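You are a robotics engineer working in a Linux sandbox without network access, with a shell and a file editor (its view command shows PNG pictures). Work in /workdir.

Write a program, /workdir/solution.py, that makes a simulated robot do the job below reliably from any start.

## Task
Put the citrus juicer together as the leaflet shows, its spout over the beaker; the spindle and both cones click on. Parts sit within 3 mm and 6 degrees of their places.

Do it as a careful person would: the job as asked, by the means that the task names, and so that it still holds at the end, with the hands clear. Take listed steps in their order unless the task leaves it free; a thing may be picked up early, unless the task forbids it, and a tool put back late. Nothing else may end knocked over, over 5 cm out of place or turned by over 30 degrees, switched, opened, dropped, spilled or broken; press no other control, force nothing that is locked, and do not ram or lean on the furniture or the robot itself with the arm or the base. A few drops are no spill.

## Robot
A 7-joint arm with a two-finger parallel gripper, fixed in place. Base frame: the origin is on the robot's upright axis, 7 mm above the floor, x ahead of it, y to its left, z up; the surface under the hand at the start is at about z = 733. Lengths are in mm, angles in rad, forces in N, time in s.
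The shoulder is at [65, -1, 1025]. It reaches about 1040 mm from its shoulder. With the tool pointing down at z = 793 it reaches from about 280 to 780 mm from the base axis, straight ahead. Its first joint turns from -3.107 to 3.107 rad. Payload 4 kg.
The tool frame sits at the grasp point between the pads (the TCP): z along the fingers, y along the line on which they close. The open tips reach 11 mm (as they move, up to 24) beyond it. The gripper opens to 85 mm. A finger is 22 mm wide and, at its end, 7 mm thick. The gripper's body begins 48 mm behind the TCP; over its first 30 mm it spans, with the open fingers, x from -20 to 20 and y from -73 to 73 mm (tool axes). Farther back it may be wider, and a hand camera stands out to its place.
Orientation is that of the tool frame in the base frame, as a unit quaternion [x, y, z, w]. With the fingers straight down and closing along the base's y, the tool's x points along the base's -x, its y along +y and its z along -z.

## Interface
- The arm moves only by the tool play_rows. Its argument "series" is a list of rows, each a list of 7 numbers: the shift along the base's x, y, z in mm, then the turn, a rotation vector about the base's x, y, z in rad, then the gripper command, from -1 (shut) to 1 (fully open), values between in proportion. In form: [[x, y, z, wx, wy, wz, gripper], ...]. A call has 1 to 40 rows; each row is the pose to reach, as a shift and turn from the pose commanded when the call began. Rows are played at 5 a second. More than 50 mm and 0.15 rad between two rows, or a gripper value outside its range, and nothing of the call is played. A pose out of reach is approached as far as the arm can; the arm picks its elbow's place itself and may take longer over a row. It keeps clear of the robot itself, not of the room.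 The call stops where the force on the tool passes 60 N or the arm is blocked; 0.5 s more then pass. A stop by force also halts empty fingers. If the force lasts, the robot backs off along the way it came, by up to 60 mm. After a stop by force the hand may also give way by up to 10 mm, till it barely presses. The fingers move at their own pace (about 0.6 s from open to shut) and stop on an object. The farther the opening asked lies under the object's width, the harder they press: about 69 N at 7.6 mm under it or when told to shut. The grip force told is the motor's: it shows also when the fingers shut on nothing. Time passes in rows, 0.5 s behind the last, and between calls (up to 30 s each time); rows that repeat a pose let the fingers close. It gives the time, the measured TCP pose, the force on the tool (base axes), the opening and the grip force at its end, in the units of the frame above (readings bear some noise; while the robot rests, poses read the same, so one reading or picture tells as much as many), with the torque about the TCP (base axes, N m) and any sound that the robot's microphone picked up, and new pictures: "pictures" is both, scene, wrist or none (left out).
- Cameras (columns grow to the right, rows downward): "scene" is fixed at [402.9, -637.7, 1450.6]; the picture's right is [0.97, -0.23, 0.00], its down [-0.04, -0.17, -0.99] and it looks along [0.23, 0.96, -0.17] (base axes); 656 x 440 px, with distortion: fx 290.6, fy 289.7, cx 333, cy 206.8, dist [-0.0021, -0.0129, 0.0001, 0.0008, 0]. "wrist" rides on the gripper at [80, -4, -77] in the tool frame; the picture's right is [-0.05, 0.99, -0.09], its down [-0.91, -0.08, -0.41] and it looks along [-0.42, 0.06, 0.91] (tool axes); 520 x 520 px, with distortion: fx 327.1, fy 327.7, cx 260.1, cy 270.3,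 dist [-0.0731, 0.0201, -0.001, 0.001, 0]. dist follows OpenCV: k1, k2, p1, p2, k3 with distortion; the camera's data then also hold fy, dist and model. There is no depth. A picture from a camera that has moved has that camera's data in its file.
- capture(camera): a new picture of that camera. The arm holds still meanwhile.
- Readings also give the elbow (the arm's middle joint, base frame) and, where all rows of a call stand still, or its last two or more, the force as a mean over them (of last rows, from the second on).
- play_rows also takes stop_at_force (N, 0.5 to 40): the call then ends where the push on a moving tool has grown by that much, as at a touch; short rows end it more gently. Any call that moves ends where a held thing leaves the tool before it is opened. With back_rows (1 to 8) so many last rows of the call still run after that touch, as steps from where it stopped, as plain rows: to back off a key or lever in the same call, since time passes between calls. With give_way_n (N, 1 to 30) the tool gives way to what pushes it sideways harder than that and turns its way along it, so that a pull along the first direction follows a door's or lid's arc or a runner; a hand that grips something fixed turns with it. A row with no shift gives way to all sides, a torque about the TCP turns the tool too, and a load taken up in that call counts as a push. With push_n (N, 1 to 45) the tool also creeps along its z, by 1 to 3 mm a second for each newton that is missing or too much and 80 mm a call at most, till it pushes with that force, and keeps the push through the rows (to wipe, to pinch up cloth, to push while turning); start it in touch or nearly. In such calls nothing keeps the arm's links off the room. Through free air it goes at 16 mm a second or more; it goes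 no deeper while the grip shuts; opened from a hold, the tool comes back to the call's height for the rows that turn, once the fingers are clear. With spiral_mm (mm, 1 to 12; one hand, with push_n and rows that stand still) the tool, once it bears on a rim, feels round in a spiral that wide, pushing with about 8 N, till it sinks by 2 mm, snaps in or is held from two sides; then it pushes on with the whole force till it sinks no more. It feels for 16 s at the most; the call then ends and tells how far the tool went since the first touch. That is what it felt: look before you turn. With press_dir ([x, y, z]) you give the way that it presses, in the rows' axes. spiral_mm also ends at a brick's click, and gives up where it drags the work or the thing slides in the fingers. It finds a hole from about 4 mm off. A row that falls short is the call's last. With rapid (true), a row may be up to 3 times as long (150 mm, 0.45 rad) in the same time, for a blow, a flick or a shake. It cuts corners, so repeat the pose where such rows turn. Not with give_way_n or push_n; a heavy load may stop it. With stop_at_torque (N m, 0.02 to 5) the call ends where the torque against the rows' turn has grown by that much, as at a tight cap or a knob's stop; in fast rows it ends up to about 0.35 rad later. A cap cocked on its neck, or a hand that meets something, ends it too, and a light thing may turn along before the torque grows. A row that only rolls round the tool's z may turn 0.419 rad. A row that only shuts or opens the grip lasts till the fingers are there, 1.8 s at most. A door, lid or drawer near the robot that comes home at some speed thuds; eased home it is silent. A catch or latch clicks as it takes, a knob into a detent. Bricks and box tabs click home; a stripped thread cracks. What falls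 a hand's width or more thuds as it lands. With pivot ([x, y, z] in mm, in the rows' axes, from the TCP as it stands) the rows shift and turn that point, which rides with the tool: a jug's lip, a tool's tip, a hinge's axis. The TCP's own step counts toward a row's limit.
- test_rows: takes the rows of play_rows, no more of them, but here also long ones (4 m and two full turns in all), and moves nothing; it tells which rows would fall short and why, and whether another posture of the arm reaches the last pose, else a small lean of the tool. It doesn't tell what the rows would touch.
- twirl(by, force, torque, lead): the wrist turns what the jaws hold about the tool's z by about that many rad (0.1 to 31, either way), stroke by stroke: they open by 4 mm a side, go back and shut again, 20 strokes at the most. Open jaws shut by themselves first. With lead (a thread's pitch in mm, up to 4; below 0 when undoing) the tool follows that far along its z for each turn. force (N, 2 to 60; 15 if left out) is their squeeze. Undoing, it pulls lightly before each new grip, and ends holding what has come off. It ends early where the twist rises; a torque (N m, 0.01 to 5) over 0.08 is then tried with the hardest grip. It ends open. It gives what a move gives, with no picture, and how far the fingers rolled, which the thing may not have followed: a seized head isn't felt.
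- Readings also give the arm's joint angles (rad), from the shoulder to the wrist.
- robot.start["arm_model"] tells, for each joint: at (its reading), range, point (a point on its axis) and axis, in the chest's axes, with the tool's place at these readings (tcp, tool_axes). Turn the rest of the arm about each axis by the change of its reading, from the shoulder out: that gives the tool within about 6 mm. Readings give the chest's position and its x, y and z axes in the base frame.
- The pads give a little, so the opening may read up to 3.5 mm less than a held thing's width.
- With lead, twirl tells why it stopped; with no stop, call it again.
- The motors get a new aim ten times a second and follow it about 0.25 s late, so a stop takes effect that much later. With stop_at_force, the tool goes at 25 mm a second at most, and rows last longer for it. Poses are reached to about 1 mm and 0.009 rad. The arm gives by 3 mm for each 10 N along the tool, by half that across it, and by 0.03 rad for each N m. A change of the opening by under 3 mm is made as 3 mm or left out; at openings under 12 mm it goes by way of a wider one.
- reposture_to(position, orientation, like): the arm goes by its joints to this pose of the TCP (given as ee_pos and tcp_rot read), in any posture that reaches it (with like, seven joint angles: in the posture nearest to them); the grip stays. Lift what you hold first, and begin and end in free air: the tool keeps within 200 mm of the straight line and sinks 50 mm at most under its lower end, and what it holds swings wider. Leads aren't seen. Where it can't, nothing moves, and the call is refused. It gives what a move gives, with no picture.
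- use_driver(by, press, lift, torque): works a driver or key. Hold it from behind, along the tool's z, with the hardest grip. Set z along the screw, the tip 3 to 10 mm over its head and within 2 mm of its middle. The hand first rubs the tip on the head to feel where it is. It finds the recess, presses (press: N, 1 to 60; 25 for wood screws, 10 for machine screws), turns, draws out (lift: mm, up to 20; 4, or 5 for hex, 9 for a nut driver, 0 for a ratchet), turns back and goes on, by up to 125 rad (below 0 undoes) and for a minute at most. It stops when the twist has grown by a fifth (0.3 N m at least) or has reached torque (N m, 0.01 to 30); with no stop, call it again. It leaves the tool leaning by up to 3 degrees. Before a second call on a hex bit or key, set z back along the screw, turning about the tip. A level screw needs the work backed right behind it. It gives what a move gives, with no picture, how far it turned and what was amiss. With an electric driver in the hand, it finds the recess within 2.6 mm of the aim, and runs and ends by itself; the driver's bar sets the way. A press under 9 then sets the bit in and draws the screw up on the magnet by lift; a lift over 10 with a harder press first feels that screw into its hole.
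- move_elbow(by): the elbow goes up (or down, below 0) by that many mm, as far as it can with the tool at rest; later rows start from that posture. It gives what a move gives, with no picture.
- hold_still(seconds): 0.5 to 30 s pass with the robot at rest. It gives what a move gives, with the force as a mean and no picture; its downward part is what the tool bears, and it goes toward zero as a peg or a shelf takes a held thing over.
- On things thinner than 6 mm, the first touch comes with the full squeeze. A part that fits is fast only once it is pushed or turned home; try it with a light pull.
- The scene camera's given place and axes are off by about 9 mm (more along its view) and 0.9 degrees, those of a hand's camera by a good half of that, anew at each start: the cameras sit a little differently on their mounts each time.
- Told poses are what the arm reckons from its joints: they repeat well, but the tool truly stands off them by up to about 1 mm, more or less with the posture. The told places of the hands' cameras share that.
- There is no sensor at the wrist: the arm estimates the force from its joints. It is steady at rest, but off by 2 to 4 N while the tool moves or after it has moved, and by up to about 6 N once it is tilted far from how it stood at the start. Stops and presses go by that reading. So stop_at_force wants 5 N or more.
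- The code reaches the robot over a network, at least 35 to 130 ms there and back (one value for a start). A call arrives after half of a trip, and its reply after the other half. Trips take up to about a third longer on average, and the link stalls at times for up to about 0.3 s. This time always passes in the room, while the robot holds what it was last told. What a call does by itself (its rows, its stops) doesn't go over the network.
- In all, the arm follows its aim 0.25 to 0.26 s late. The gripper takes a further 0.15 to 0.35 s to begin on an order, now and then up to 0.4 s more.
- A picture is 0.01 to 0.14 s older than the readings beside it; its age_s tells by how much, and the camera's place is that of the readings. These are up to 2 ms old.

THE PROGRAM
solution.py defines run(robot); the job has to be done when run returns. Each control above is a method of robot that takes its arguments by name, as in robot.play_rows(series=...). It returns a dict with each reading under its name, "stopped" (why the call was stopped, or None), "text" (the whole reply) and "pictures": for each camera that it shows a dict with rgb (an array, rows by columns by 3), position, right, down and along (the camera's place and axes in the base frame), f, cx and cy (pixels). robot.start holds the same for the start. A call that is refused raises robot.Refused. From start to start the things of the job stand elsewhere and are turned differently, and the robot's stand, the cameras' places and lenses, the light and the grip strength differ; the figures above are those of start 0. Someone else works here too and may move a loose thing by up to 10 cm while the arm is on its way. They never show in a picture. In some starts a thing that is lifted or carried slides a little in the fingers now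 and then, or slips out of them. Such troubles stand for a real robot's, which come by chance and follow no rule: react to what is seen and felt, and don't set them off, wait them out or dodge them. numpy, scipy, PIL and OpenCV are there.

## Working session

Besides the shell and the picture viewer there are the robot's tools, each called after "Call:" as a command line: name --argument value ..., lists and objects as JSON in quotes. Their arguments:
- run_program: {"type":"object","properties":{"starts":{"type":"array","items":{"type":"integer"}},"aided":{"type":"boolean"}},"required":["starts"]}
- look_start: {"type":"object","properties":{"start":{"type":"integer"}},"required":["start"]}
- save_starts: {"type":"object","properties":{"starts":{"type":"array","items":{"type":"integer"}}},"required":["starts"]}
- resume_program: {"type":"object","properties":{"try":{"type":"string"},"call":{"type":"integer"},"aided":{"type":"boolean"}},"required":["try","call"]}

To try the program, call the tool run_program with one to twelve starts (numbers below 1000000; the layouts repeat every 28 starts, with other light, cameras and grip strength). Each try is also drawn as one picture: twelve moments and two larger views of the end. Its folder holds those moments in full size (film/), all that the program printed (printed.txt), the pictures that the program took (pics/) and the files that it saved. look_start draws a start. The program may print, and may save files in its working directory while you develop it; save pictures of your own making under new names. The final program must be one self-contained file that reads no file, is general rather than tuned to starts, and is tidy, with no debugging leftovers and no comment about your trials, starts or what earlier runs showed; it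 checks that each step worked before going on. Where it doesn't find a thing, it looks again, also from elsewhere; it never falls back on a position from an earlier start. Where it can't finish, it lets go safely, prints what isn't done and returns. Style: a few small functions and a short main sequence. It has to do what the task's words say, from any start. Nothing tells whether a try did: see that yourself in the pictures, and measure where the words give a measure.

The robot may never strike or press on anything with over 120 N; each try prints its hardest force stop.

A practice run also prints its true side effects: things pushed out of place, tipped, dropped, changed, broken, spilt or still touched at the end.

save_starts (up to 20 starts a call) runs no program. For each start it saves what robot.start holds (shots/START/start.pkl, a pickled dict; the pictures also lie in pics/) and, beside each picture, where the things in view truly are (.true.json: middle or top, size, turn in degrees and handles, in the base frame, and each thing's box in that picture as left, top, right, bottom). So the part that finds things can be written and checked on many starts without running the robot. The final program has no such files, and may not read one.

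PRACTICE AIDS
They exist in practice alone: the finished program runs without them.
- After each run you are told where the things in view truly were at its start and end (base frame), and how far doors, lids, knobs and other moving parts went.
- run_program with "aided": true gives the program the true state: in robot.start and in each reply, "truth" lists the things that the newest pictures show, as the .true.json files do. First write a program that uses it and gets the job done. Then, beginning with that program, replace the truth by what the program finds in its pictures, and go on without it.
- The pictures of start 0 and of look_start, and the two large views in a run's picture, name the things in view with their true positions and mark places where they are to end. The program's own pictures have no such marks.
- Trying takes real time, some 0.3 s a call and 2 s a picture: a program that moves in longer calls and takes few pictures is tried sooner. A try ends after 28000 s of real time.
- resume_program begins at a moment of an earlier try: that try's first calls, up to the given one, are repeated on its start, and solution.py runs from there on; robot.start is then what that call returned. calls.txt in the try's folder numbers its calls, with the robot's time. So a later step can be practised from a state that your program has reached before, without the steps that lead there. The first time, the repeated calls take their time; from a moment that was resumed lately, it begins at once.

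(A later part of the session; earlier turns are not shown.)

View /workdir/dev/w1.png

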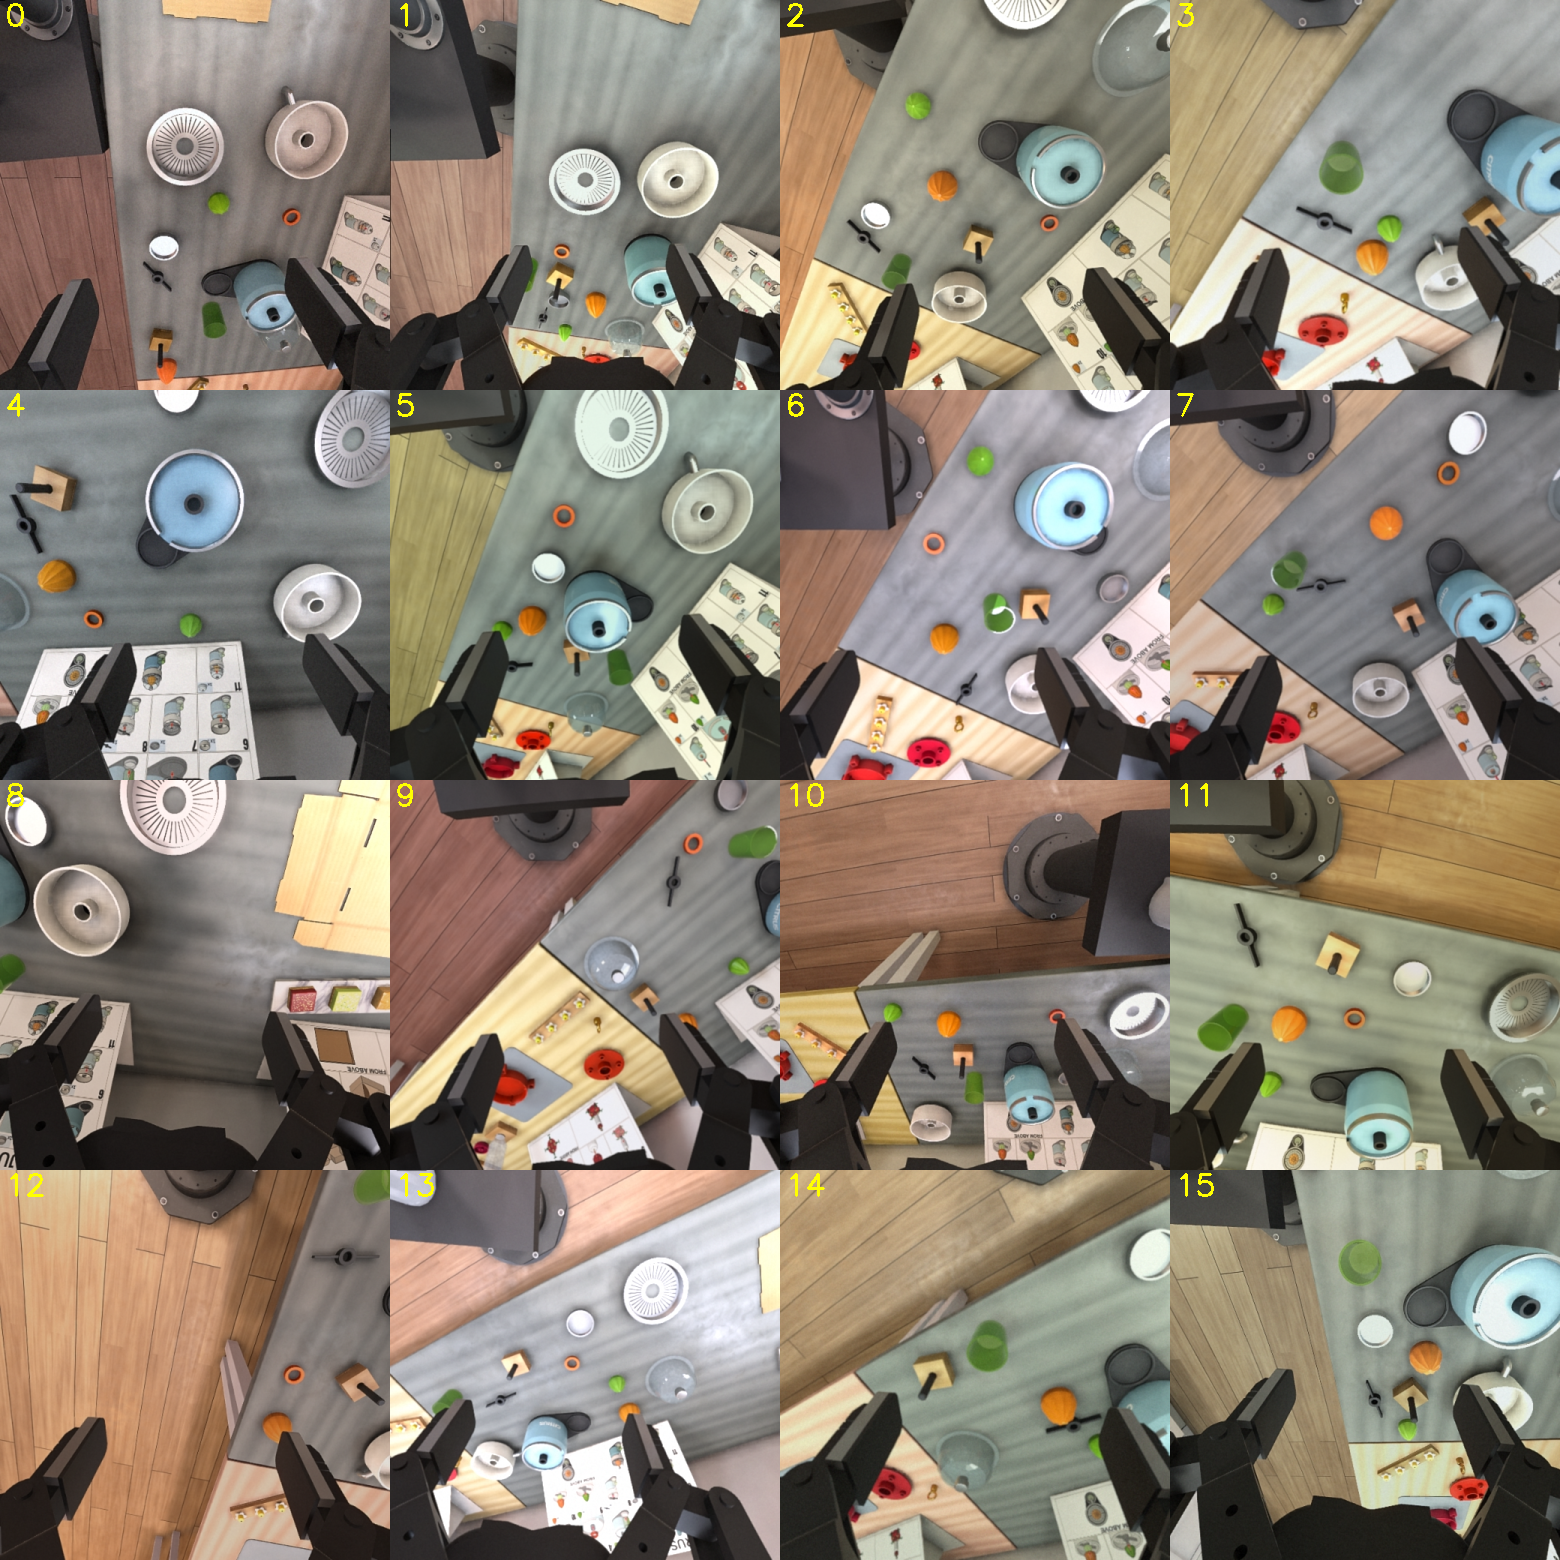

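View /workdir/dev/c1.png

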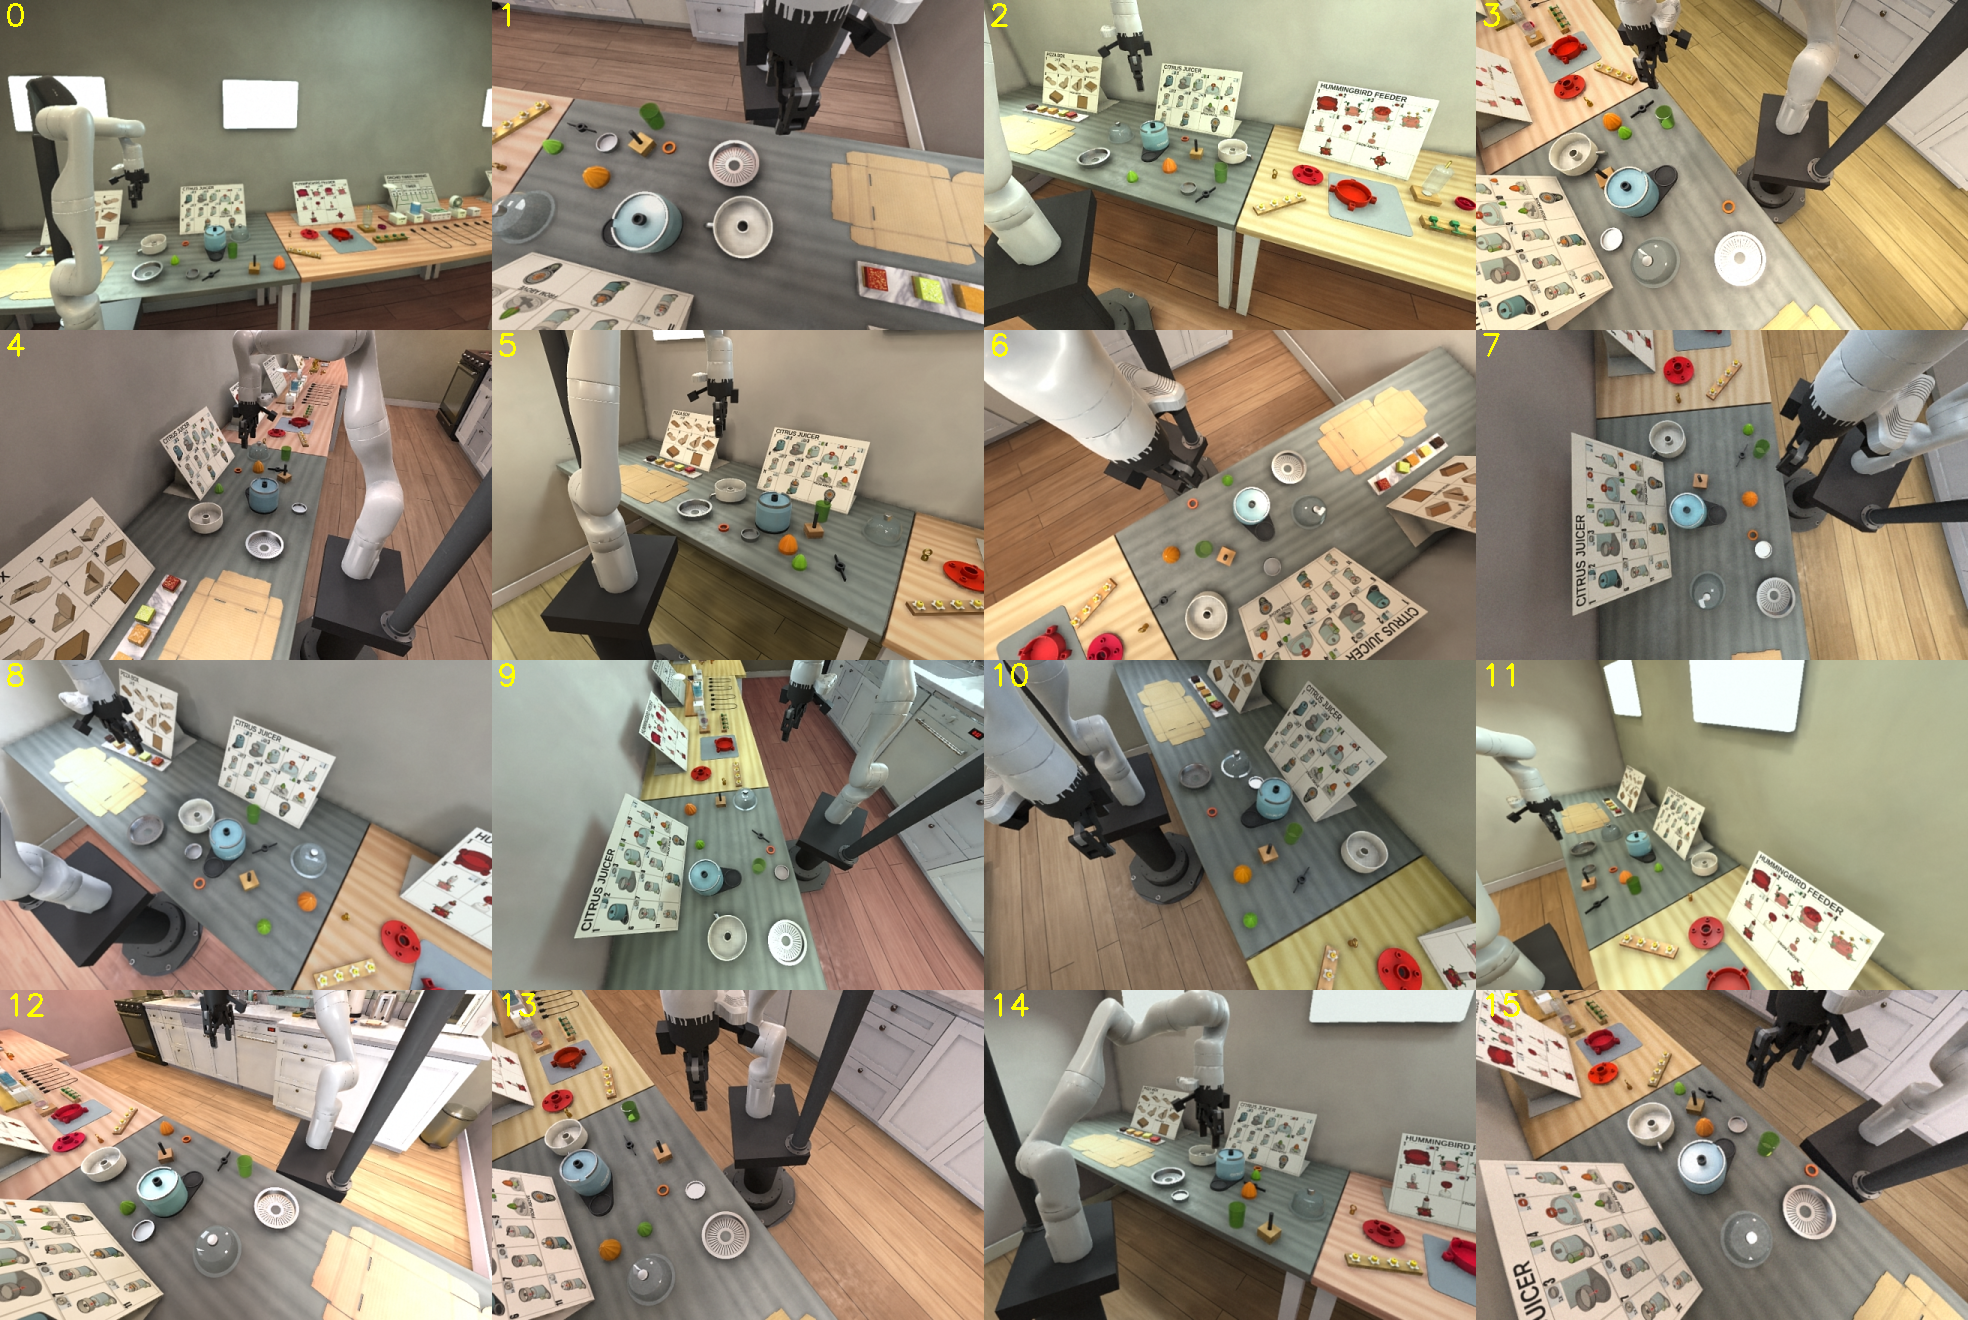

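```bash
cd /workdir && cat > dev/ov2.py <<'E'
import pickle,numpy as np
T=pickle.load(open('dev/T.pkl','rb'))
N=['juicer base','drip dish','juice beaker','seal ring','spouted juice bowl','pulp strainer','drive spindle','pulp paddle','small lime cone','large orange cone','dust cover','spindle block','juicer leaflet']
for n in N:
    print('==',n)
    L=[(s,t[n]) for s,t in T.items() if n in t]
    sz=np.array([x['size'] for s,x in L]);c=np.array([x['centre'] for s,x in L]);f=np.array([x['foot_top_z'] for s,x in L])
    r=np.hypot(c[:,0]-60,c[:,1])
    print(len(L),'size',sz.min(0),sz.max(0),'r',r.min().round(),r.max().round(),'foot',f.min(0),f.max(0),'tilt',set(x['tilt'] for s,x in L))
for s,t in T.items():
    b=t['juicer base'];l=t.get('juicer leaflet')
    print(s,b['centre'],b['size'],b['yaw'],b['foot_top_z'],l and (l['centre'],l['size'],l['yaw']),[ (t[n]['size'][0],t[n]['size'][2]) if n in t else None for n in N[1:11]])
E
python3 dev/ov2.py | sed 's/\.0//g'
```

```text
== juicer base
36 size [112. 183. 109.] [130. 211. 126.] r 440 696 foot [730. 845.] [750. 870.] tilt {0}
== drip dish
36 size [56. 56. 15.] [65. 65. 17.] r 325 778 foot [730. 746.] [750. 766.] tilt {0}
== juice beaker
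36 size [51. 49. 62.] [58. 57. 71.] r 345 748 foot [730. 796.] [750. 818.] tilt {0}
== seal ring
36 size [34. 32.  9.] [39. 37. 11.] r 287 774 foot [730. 740.] [750. 760.] tilt {0}
== spouted juice bowl
36 size [120. 148.  54.] [139. 171.  63.] r 430 867 foot [730. 788.] [750. 810.] tilt {0}
== pulp strainer
36 size [124. 124.  24.] [143. 143.  28.] r 253 794 foot [730. 756.] [750. 777.] tilt {0}
== drive spindle
36 size [11. 11. 77.] [13. 13. 89.] r 387 786 foot [734. 816.] [754. 838.] tilt {0}
== pulp paddle
36 size [94. 24. 13.] [108.  28.  15.] r 305 781 foot [730. 744.] [750. 764.] tilt {0}
== small lime cone
36 size [39. 37. 39.] [45. 43. 45.] r 330 776 foot [730. 772.] [750. 793.] tilt {0}
== large orange cone
36 size [54. 54. 52.] [63. 63. 61.] r 395 764 foot [730. 786.] [750. 807.] tilt {0}
== dust cover
36 size [120. 120.  81.] [139. 139.  93.] r 431 881 foot [730. 816.] [750. 838.] tilt {0}
== spindle block
20 size [47. 47. 26.] [54. 54. 30.] r 387 671 foot [730. 760.] [750. 779.] tilt {0}
== juicer leaflet
2 size [420. 193. 265.] [420. 193. 265.] r 824 832 foot [ 741. 1007.] [ 745. 1011.] tilt {0}
0 [486, 474, 791] [119, 194, 115] -3 [733, 848] None [(60, 16), (54, 66), (36, 10), (127, 58), (131, 26), (12, 82), (99, 14), (42, 42), (58, 56), (127, 86)]
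1 [463, 567, 792] [129, 209, 124] 94 [730, 854] None [(64, 17), (58, 71), (39, 11), (137, 62), (142, 28), (13, 88), (107, 15), (45, 45), (62, 60), (137, 92)]
2 [399, 398, 796] [112, 183, 109] -24 [741, 850] ([648, 589, 874], [420, 193, 265], -39) [(56, 15), (51, 62), (34, 9), (120, 54), (124, 24), (11, 77), (94, 13), (39, 39), (54, 52), (120, 81)]
3 [491, 324, 804] [129, 210, 125] -38 [742, 867] None [(65, 17), (58, 71), (39, 11), (138, 63), (142, 28), (13, 88), (108, 15), (45, 45), (63, 60), (138, 93)]
4 [468, -236, 804] [121, 196, 117] 44 [745, 862] ([806, -350, 878], [420, 193, 265], -90) [(60, 16), (54, 66), (36, 10), (129, 58), (133, 26), (12, 82), (101, 14), (42, 42), (58, 56), (129, 87)]
5 [515, 370, 792] [128, 208, 124] 158 [731, 854] None [(64, 17), (58, 70), (38, 11), (137, 62), (141, 28), (13, 87), (107, 15), (45, 45), (62, 60), (137, 92)]
6 [133, 539, 805] [126, 205, 122] 147 [744, 866] None [(63, 17), (57, 69), (38, 11), (135, 61), (139, 27), (13, 86), (105, 15), (44, 44), (61, 59), (135, 90)]
7 [484, 475, 792] [117, 190, 113] -64 [736, 849] None [(58, 16), (53, 64), (35, 10), (125, 57), (129, 25), (12, 80), (97, 14), (41, 41), (57, 55), (125, 84)]
8 [421, -252, 794] [126, 204, 121] -86 [733, 854] None [(63, 17), (57, 69), (38, 10), (134, 61), (138, 27), (13, 86), (105, 15), (44, 44), (61, 59), (134, 90)]
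9 [375, 563, 806] [119, 193, 115] -52 [749, 864] None [(59, 16), (53, 65), (36, 10), (127, 57), (130, 26), (12, 81), (99, 14), (42, 42), (57, 55), (127, 85)]
10 [499, -258, 788] [121, 196, 117] -80 [730, 847] None [(60, 16), (54, 66), (36, 10), (129, 58), (133, 26), (12, 82), (101, 14), (42, 42), (58, 56), (129, 87)]
11 [623, 348, 794] [120, 195, 116] -3 [736, 852] None [(60, 16), (54, 66), (36, 10), (128, 58), (132, 26), (12, 82), (100, 14), (42, 42), (58, 56), (128, 86)]
12 [425, 454, 806] [122, 198, 118] -11 [747, 865] None [(61, 16), (55, 67), (37, 10), (130, 59), (134, 26), (12, 83), (102, 14), (43, 43), (59, 57), (130, 87)]
13 [604, 296, 796] [117, 189, 113] -154 [739, 852] None [(58, 16), (52, 64), (35, 10), (124, 56), (128, 25), (12, 80), (97, 14), (41, 41), (56, 54), (124, 84)]
14 [629, 182, 804] [128, 209, 124] -52 [741, 866] None [(64, 17), (58, 71), (39, 11), (137, 62), (141, 28), (13, 88), (107, 15), (45, 45), (62, 60), (137, 92)]
15 [243, 541, 804] [129, 210, 125] 23 [741, 866] None [(65, 17), (58, 71), (39, 11), (138, 63), (142, 28), (13, 88), (108, 15), (45, 45), (63, 60), (138, 93)]
16 [347, -447, 797] [120, 196, 116] -115 [739, 855] None [(60, 16), (54, 66), (36, 10), (128, 58), (132, 26), (12, 82), (100, 14), (42, 42), (58, 56), (128, 86)]
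17 [472, 373, 810] [124, 201, 119] 140 [750, 869] None [(62, 16), (56, 68), (37, 10), (132, 60), (136, 27), (12, 84), (103, 14), (43, 43), (60, 58), (132, 89)]
18 [246, 563, 807] [130, 211, 126] 153 [744, 870] None [(65, 17), (58, 71), (39, 11), (139, 63), (143, 28), (13, 89), (108, 15), (45, 45), (63, 61), (139, 93)]
19 [669, 158, 794] [117, 190, 113] -99 [738, 851] None [(59, 16), (53, 64), (35, 10), (125, 57), (129, 25), (12, 80), (98, 14), (41, 41), (57, 55), (125, 84)]
20 [230, 552, 793] [113, 183, 109] -158 [738, 847] None [(56, 15), (51, 62), (34, 9), (120, 55), (124, 24), (11, 77), (94, 13), (40, 40), (55, 53), (120, 81)]
21 [399, 497, 793] [113, 184, 109] 26 [739, 848] None [(57, 15), (51, 62), (34, 9), (121, 55), (124, 25), (11, 77), (94, 13), (40, 40), (55, 53), (121, 81)]
22 [615, 318, 802] [114, 185, 110] -92 [747, 857] None [(57, 15), (51, 63), (34, 10), (122, 55), (125, 25), (11, 78), (95, 13), (40, 40), (55, 53), (122, 82)]
23 [261, 511, 797] [120, 194, 116] 6 [739, 855] None [(60, 16), (54, 66), (36, 10), (127, 58), (131, 26), (12, 82), (100, 14), (42, 42), (58, 56), (127, 86)]
24 [433, 493, 789] [116, 188, 112] -34 [733, 845] None [(58, 15), (52, 64), (35, 10), (123, 56), (127, 25), (12, 79), (96, 14), (41, 41), (56, 54), (123, 83)]
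25 [120, 595, 797] [117, 190, 113] 13 [740, 853] None [(59, 16), (53, 64), (35, 10), (125, 57), (129, 25), (12, 80), (98, 14), (41, 41), (57, 55), (125, 84)]
26 [662, 20, 806] [118, 191, 114] -143 [749, 862] None [(59, 16), (53, 65), (35, 10), (125, 57), (129, 25), (12, 80), (98, 14), (41, 41), (57, 55), (125, 84)]
27 [533, 392, 792] [124, 202, 120] -167 [732, 852] None [(62, 17), (56, 68), (37, 10), (133, 60), (137, 27), (12, 85), (104, 14), (43, 43), (60, 58), (133, 89)]
28 [486, 474, 791] [119, 194, 115] -3 [733, 848] None [(60, 16), (54, 66), (36, 10), (127, 58), (131, 26), (12, 82), (99, 14), (42, 42), (58, 56), (127, 86)]
29 [462, 567, 792] [129, 209, 124] 94 [730, 854] None [(64, 17), (58, 71), (39, 11), (137, 62), (142, 28), (13, 88), (107, 15), (45, 45), (62, 60), (137, 92)]
30 [399, 398, 796] [112, 183, 109] -24 [741, 850] None [(56, 15), (51, 62), (34, 9), (120, 54), (124, 24), (11, 77), (94, 13), (39, 39), (54, 52), (120, 81)]
31 [491, 324, 804] [129, 210, 125] -38 [742, 867] None [(65, 17), (58, 71), (39, 11), (138, 63), (142, 28), (13, 88), (108, 15), (45, 45), (63, 60), (138, 93)]
56 [486, 474, 791] [119, 194, 115] -3 [733, 848] None [(60, 16), (54, 66), (36, 10), (127, 58), (131, 26), (12, 82), (99, 14), (42, 42), (58, 56), (127, 86)]
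57 [462, 567, 792] [129, 209, 124] 94 [730, 854] None [(64, 17), (58, 71), (39, 11), (137, 62), (142, 28), (13, 88), (107, 15), (45, 45), (62, 60), (137, 92)]
84 [486, 474, 791] [119, 194, 115] -3 [733, 848] None [(60, 16), (54, 66), (36, 10), (127, 58), (131, 26), (12, 82), (99, 14), (42, 42), (58, 56), (127, 86)]
85 [462, 567, 792] [129, 209, 124] 94 [730, 854] None [(64, 17), (58, 71), (39, 11), (137, 62), (142, 28), (13, 88), (107, 15), (45, 45), (62, 60), (137, 92)]
```

```bash
cd /workdir && cat > dev/lib0.py <<'E'
import numpy as np, cv2, pickle
from scipy.spatial.transform import Rotation as Rot
class Arm:
    def __init__(s, robot):
        s.r=robot; s.last=robot.start
        s.p=np.array(robot.start['ee_pos'],float); s.R=Rot.from_quat(robot.start['tcp_rot']).as_matrix(); s.g=1.0
        w=robot.start['pictures']['wrist']
        s.cp=s.R.T@(w['position']-s.p); s.cR=s.R.T@np.array([w['right'],w['down'],w['along']]).T
    def move(s,p,R=None,g=None,step=45,ang=0.14,**kw):
        R=s.R if R is None else R
        if g is not None: s.g=g
        d=np.array(p,float)-s.p; w=Rot.from_matrix(R@s.R.T).as_rotvec()
        n=int(max(1,np.ceil(np.linalg.norm(d)/step),np.ceil(np.linalg.norm(w)/ang)))
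        rows=[[*(d*i/n),*(w*i/n),s.g] for i in range(1,n+1)]
        rows=[[float(v) for v in r] for r in rows]
        s.last=s.r.play_rows(series=rows,**kw)
        s.p=np.array(p,float); s.R=R
        if s.last['stopped']:
            print('STOP',s.last['text'])
            s.p=np.array(s.last['ee_pos'],float); s.R=Rot.from_quat(s.last['tcp_rot']).as_matrix()
        return s.last
    def look(s,target,dist,az,el):
        """camera looks at target along heading az, pitch el below horizontal"""
        tilt=np.arctan2(-s.cR[0,2],s.cR[2,2])
        R=down(az,np.pi/2-el-tilt)
        a=R@s.cR[:,2]
        return s.move(np.array(target)-a*dist-R@s.cp,R,pictures='wrist')
def down(az,lean=0):
    return Rot.from_euler('z',az).as_matrix()@Rot.from_euler('y',-lean).as_matrix()@np.diag([-1.,1,-1])
E
cat dev/lib0.py > solution.py; cat >> solution.py <<'E'
def run(robot):
    a=Arm(robot)
    print(robot.start['truth'])
    r=a.look([790,-350,885],330,0,0.7); print(r['text'], r.keys())
    for z,x in((950,825),(820,750)):
        for y in(-210,-350,-490):
            a.look([x,y,z],190,0,0.85)
E
```

```text
(no output)
```

Call:
run_program --starts '[4]' --aided true

```text
start 4: the program ran to its end; ended at 13 s after 7 calls; force stops 0; side effects: none; picture: runs/004_start4/film.png
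truly, at the start (base frame, mm): juicer base middle [468.0, -236.0, 804.0], turned 44.0 degrees; drip dish middle [293.0, -226.0, 753.0], turned 18.0 degrees; juice beaker middle [444.0, -633.0, 778.0], turned 24.0 degrees; seal ring middle [641.0, -426.0, 750.0], turned 127.0 degrees; spouted juice bowl middle [631.0, -25.0, 774.0], turned 67.0 degrees; pulp strainer middle [369.0, 24.0, 758.0], turned -134.0 degrees; pulp paddle middle [454.0, -501.0, 752.0], turned 9.0 degrees; dust cover middle [591.0, -614.0, 788.0], turned -18.0 degrees; drive spindle middle [404.0, -430.0, 790.0], turned 9.0 degrees; small lime cone middle [662.0, -237.0, 766.0], turned -19.0 degrees; large orange cone middle [548.0, -470.0, 773.0], turned 36.0 degrees; spindle block middle [404.0, -430.0, 759.0], turned -118.0 degrees; juicer leaflet middle [806.0, -350.0, 878.0], turned -90.0 degrees
truly, at the end (base frame, mm): juicer base middle [468.0, -236.0, 804.0], turned 44.0 degrees; drip dish middle [293.0, -226.0, 753.0], turned 18.0 degrees; juice beaker middle [444.0, -633.0, 778.0], turned 24.0 degrees; seal ring middle [641.0, -426.0, 750.0], turned 127.0 degrees; spouted juice bowl middle [631.0, -25.0, 774.0], turned 67.0 degrees; pulp strainer middle [369.0, 24.0, 758.0], turned -134.0 degrees; pulp paddle middle [454.0, -501.0, 752.0], turned 9.0 degrees; dust cover middle [591.0, -614.0, 788.0], turned -18.0 degrees; drive spindle middle [404.0, -430.0, 790.0], turned 9.0 degrees; small lime cone middle [662.0, -237.0, 766.0], turned -19.0 degrees; large orange cone middle [548.0, -470.0, 773.0], turned 36.0 degrees; juicer leaflet middle [806.0, -350.0, 878.0], turned -90.0 degrees; spindle block middle [404.0, -430.0, 759.0], turned -118.0 degrees
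truly, parts that move: pizza box right front ear turns from 90 (shut) to 0 (open) degrees: -0 at the start, -0 to -0 on the way, -0 at the end; pizza box inner wall turns from 90 (shut) to 0 (open) degrees: 0 at the start, 0 to 0 on the way, 0 at the end; pizza box wall top turns from 90 (shut) to 0 (open) degrees: -0 at the start, -0 to -0 on the way, -0 at the end
0], 'size': [121.0, 196.0, 117.0], 'yaw': 44.0, 'tilt': 0, 'foot_top_z': [745.0, 862.0]}, {'name': 'drip dish', 'centre': [293.0, -226.0, 753.0], 'size': [60.0, 60.0, 16.0], 'yaw': 18.0, 'tilt': 0, 'foot_top_z': [745.0, 761.0]}, {'name': 'juice beaker', 'centre': [444.0, -633.0, 778.0], 'size': [54.0, 53.0, 66.0], 'yaw': 24.0, 'tilt': 0, 'foot_top_z': [745.0, 812.0]}, {'name': 'seal ring', 'centre': [641.0, -426.0, 750.0], 'size': [36.0, 34.0, 10.0], 'yaw': 127.0, 'tilt': 0, 'foot_top_z': [745.0, 755.0]}, {'name': 'spouted juice bowl', 'centre': [631.0, -25.0, 774.0], 'size': [129.0, 159.0, 58.0], 'yaw': 67.0, 'tilt': 0, 'foot_top_z': [745.0, 804.0]}, {'name': 'pulp strainer', 'centre': [369.0, 24.0, 758.0], 'size': [133.0, 133.0, 26.0], 'yaw': -134.0, 'tilt': 0, 'foot_top_z': [745.0, 771.0]}, {'name': 'pulp paddle', 'centre': [454.0, -501.0, 752.0], 'size': [101.0, 26.0, 14.0], 'yaw': 9.0, 'tilt': 0, 'foot_top_z': [745.0, 759.0]}, {'name': 'dust cover', 'centre': [591.0, -614.0, 788.0], 'size': [129.0, 129.0, 87.0], 'yaw': -18.0, 'tilt': 0, 'foot_top_z': [745.0, 832.0]}, {'name': 'drive spindle', 'centre': [404.0, -430.0, 790.0], 'size': [12.0, 12.0, 82.0], 'yaw': 9.0, 'tilt': 0, 'foot_top_z': [749.0, 832.0]}, {'name': 'small lime cone', 'centre': [662.0, -237.0, 766.0], 'size': [42.0, 40.0, 42.0], 'yaw': -19.0, 'tilt': 0, 'foot_top_z': [745.0, 787.0]}, {'name': 'large orange cone', 'centre': [548.0, -470.0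, 773.0], 'size': [58.0, 58.0, 56.0], 'yaw': 36.0, 'tilt': 0, 'foot_top_z': [745.0, 802.0]}, {'name': 'spindle block', 'centre': [404.0, -430.0, 759.0], 'size': [50.0, 50.0, 28.0], 'yaw': -118.0, 'tilt': 0, 'foot_top_z': [745.0, 773.0]}, {'name': 'juicer leaflet', 'centre': [806.0, -350.0, 878.0], 'size': [420.0, 193.0, 265.0], 'yaw': -90.0, 'tilt': 0, 'foot_top_z': [745.0, 1011.0]}]
time_s: 1.6
ee_pos: [639.3, -331.7, 1066.3]
tcp_rot: [-0.001, 0.97, -0.001, 0.243]
ft_force: [0.6, 0.2, -0.1]
ft_torque: [-0.12, 0.23, -0.03]
gripper_width: 85.3
gripper_force: 0.1
joint angles: [-0.428, 0.604, 0.447, 1.11, -0.635, 1.161, -2.213]
elbow: [277.1, -106.0, 1370.1]
joints allow a turn about the tool's z of: [0.873, -6.109]
chest position: [-0.1, -0.1, 1025.0]
chest axes: [[1.0, 0.0, 0.0], [0.0, 1.0, 0.0], [0.0, 0.0, 1.0]] dict_keys(['stopped', 'text', 'time_s', 'ee_pos', 'tcp_rot', 'ft_force', 'ft_torque', 'gripper_width', 'gripper_force', 'joint angles', 'elbow', "joints allow a turn about the tool's z of", 'chest position', 'chest axes', 'truth', 'pictures'])
```

```bash
cd /workdir && ls runs/004_start4 runs/004_start4/pics | head -40; cat > dev/mont.py <<'E'
import sys,cv2,numpy as np
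out,n,sc=sys.argv[1],int(sys.argv[2]),float(sys.argv[3])
L=[]
for f in sys.argv[4:]:
    a=cv2.imread(f); a=cv2.resize(a,None,fx=sc,fy=sc,interpolation=cv2.INTER_AREA if sc<1 else cv2.INTER_CUBIC)
    if L and a.shape!=L[0].shape: a=cv2.resize(a,L[0].shape[1::-1])
    cv2.putText(a,f.split('/')[-1][:12],(3,14),0,.5,(0,255,255),1);L.append(a)
while len(L)%n:L.append(np.zeros_like(L[0]))
cv2.imwrite(out,np.vstack([np.hstack(L[i:i+n]) for i in range(0,len(L),n)]))
E
python3 dev/mont.py dev/m.png 3 1 runs/004_start4/pics/00[1-7]_wrist.png
```

```text
runs/004_start4:
calls.txt
film
film.png
pics
printed.txt
solution.py

runs/004_start4/pics:
000_scene.json
000_scene.png
000_wrist.json
000_wrist.png
001_wrist.json
001_wrist.png
002_wrist.json
002_wrist.png
003_wrist.json
003_wrist.png
005_wrist.json
005_wrist.png
006_wrist.json
006_wrist.png
007_wrist.json
007_wrist.png
009_wrist.json
009_wrist.png
```

View /workdir/dev/m.png

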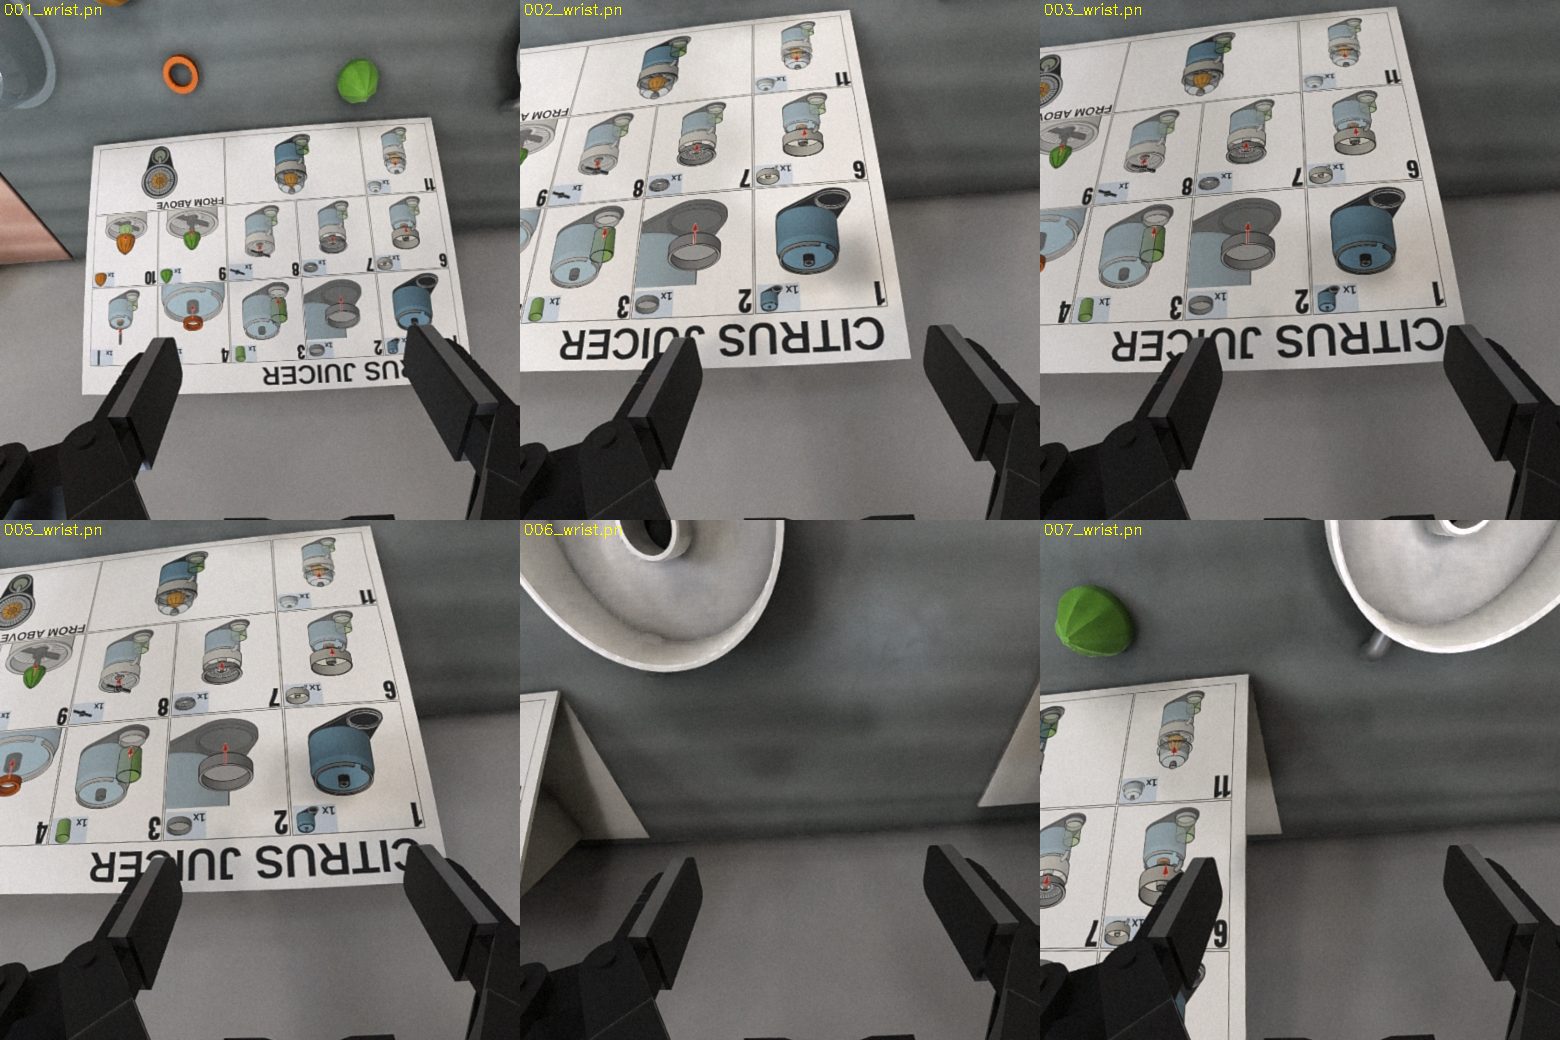

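```bash
cd /workdir && cat runs/004_start4/calls.txt | cut -c1-400; python3 - <<'E'
import cv2,numpy as np
a=cv2.imread('runs/004_start4/pics/001_wrist.png')[::-1,::-1][110:420,40:450]
b=cv2.imread('runs/004_start4/pics/005_wrist.png')[::-1,::-1][180:520,70:520]
a=cv2.resize(a,(1230,930),interpolation=cv2.INTER_CUBIC);b=cv2.resize(b,(1230,930),interpolation=cv2.INTER_CUBIC)
cv2.imwrite('dev/m.png',b)
E
```

```text
1 1.6 s play_rows
2 3.9 s play_rows
3 5.5 s play_rows
4 7.0 s play_rows
5 10.1 s play_rows
6 11.5 s play_rows
7 13.0 s play_rows
```

View /workdir/dev/m.png

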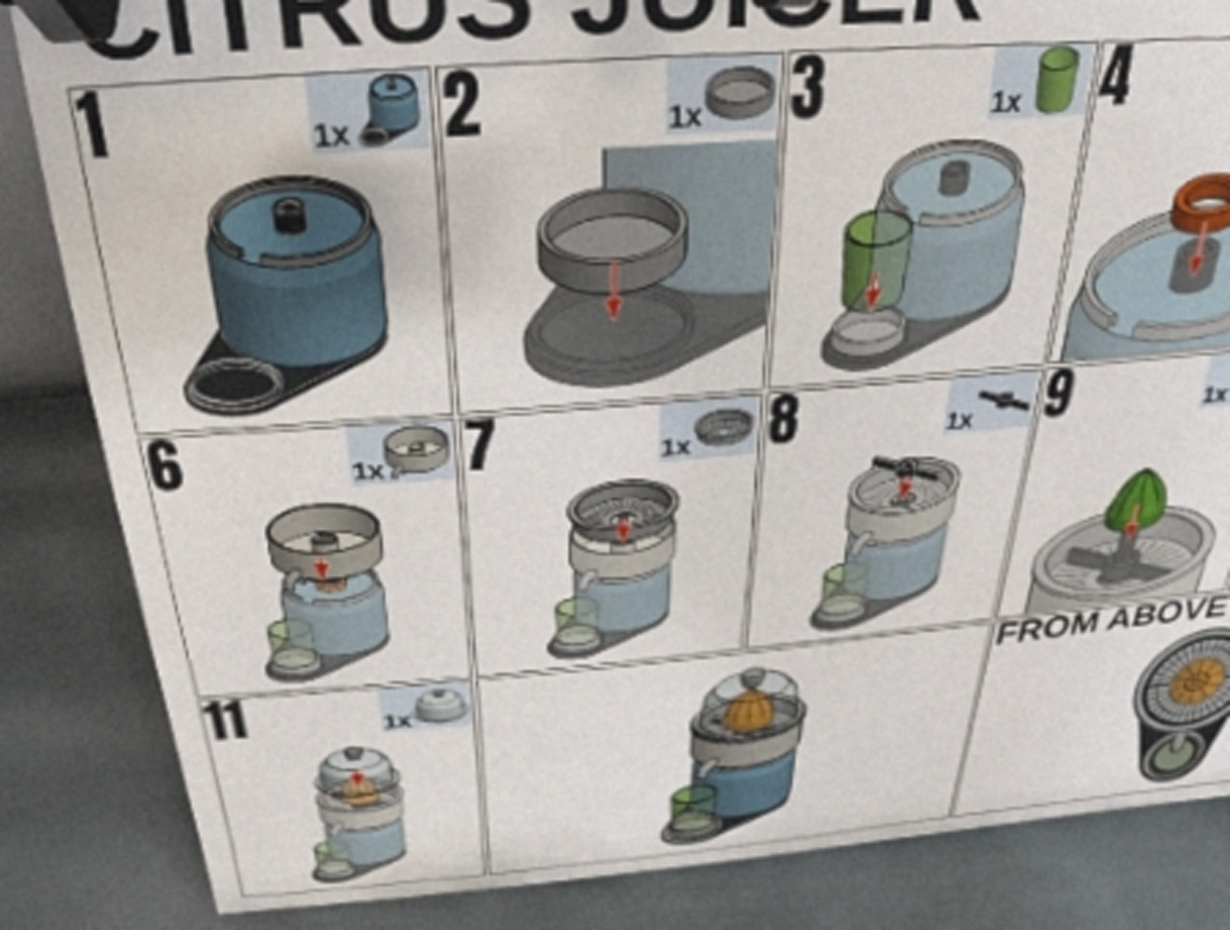

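```bash
cd /workdir && cat > dev/leaf.py <<'E'
import pickle,numpy as np,cv2,json
from scipy.optimize import minimize
T=pickle.load(open('dev/T.pkl','rb'))
def proj(c,P):
    R=np.array([c['right'],c['down'],c['along']]);q=(P-np.array(c['position']))@R.T
    x=q[...,0]/q[...,2];y=q[...,1]/q[...,2];r=x*x+y*y;k=c['dist']
    d=1+k[0]*r+k[1]*r*r
    return np.stack([c['f']*(x*d+2*k[2]*x*y+k[3]*(r+2*x*x))+c['cx'],c['fy']*(y*d+k[2]*(r+2*y*y)+2*k[3]*x*y)+c['cy']],-1)
def warp(c,img,x,y,yaw,z,n=60,lean=0.52,dz=0):
    u,v=np.meshgrid(np.linspace(-230,230,int(n*1.4)),np.linspace(320,-20,n))
    ex=np.array([np.cos(yaw),np.sin(yaw),0]);ey=np.array([-np.sin(yaw),np.cos(yaw),0])
    P=np.array([x,y,z+dz])+u[...,None]*ex+(v[...,None]*np.sin(lean)-96)*ey+v[...,None]*np.cos(lean)*np.array([0,0,1])
    return cv2.remap(img,proj(c,P).astype(np.float32),None,cv2.INTER_CUBIC)
d=pickle.load(open('shots/2/start.pkl','rb'));c=d['pictures']['scene']
g=lambda im:cv2.GaussianBlur(im.astype(np.float32).min(2),(0,0),1.5)
ref=warp(c,g(c['rgb']),648,589,np.radians(-39),741,30);ref=(ref-ref.mean())/ref.std()
out=[]
for s in T:
    if s>31: continue
    c=pickle.load(open(f'shots/{s}/start.pkl','rb'))['pictures']['scene'];G=g(c['rgb'])
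    b=T[s]['juicer base'];z=b['foot_top_z'][0]
    def f(p):
        w=warp(c,G,p[0],p[1],p[2]/200,z,30,dz=p[3] if len(p)>3 else 0);return -((w-w.mean())/(w.std()+1)*ref).mean()
    cand=[]
    for yaw in np.arange(-3.2,1.6,.2):
        for a in range(-120,121,40):
            for dd in range(160,400,40):
                p=[b['centre'][0]+a*np.cos(yaw)-dd*np.sin(yaw),b['centre'][1]+a*np.sin(yaw)+dd*np.cos(yaw),yaw*200];cand.append((f(p),p))
    cand.sort()
    rs=[minimize(f,p,method='Nelder-Mead',options=dict(initial_simplex=np.vstack([p,p+20*np.eye(3)]),xatol=1,fatol=1e-3)) for _,p in cand[:12]]
    r=min(rs,key=lambda r:r.fun);p=r.x
    print(s,p[:2].round(),round(np.degrees(p[2]/200)),round(r.fun,2),end=' | ')
    T[s]['leaf']=(p[0],p[1],p[2]/200,r.fun)
    w=warp(c,c['rgb'],p[0],p[1],p[2]/200,z,200);cv2.putText(w,str(s),(240,30),0,.8,(255,0,0),2);out.append(w)
pickle.dump(T,open('dev/T2.pkl','wb'))
out=out[:30]
cv2.imwrite('dev/m.png',np.vstack([np.hstack(out[i:i+5]) for i in range(0,30,5)])[:,:,::-1])
E
python3 dev/leaf.py
```

```text
0 [502. 799.] -3 -0.81 | 1 [730. 370.] -155 -0.25 | 2 [648. 589.] -39 -0.97 | 3 [171. 423.] 133 -0.43 | 4 [ 816. -429.] -91 -0.83 | 5 [685. 610.] -29 -0.87 | 6 [372. 802.] -36 -0.35 | 7 [672. 608.] -52 -0.81 | 8 [ 786. -223.] -89 -0.86 | 9 [621. 660.] -54 -0.87 | 10 [ 753. -174.] -90 -0.86 | 11 [872. 347.] -98 -0.75 | 12 [526. 751.] -10 -0.32 | 13 [215. 470.] 93 -0.36 | 14 [927. 308.] -59 -0.88 | 15 [193. 873.] 9 -0.57 | 16 [ 556. -692.] -132 -0.56 | 17 [731. 617.] -31 -0.39 | 18 [254. 823.] 2 -0.86 | 19 [1000.   32.] -96 -0.86 | 20 [222. 881.] 9 -0.32 | 21 [575. 749.] -4 -0.77 | 22 [971. 295.] -92 -0.44 | 23 [371. 179.] -175 -0.31 | 24 [810. 570.] -62 -0.7 | 25 [172. 340.] -184 -0.3 | 26 [ 968. -142.] -113 -0.86 | 27 [795. 452.] -75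 -0.76 | 28 [344. 633.] 73 -0.38 | 29 [588. 765.] -16 -0.81 | 30 [684. 564.] -40 -0.75 | 31 [736. 538.] -41 -0.42 | 
```

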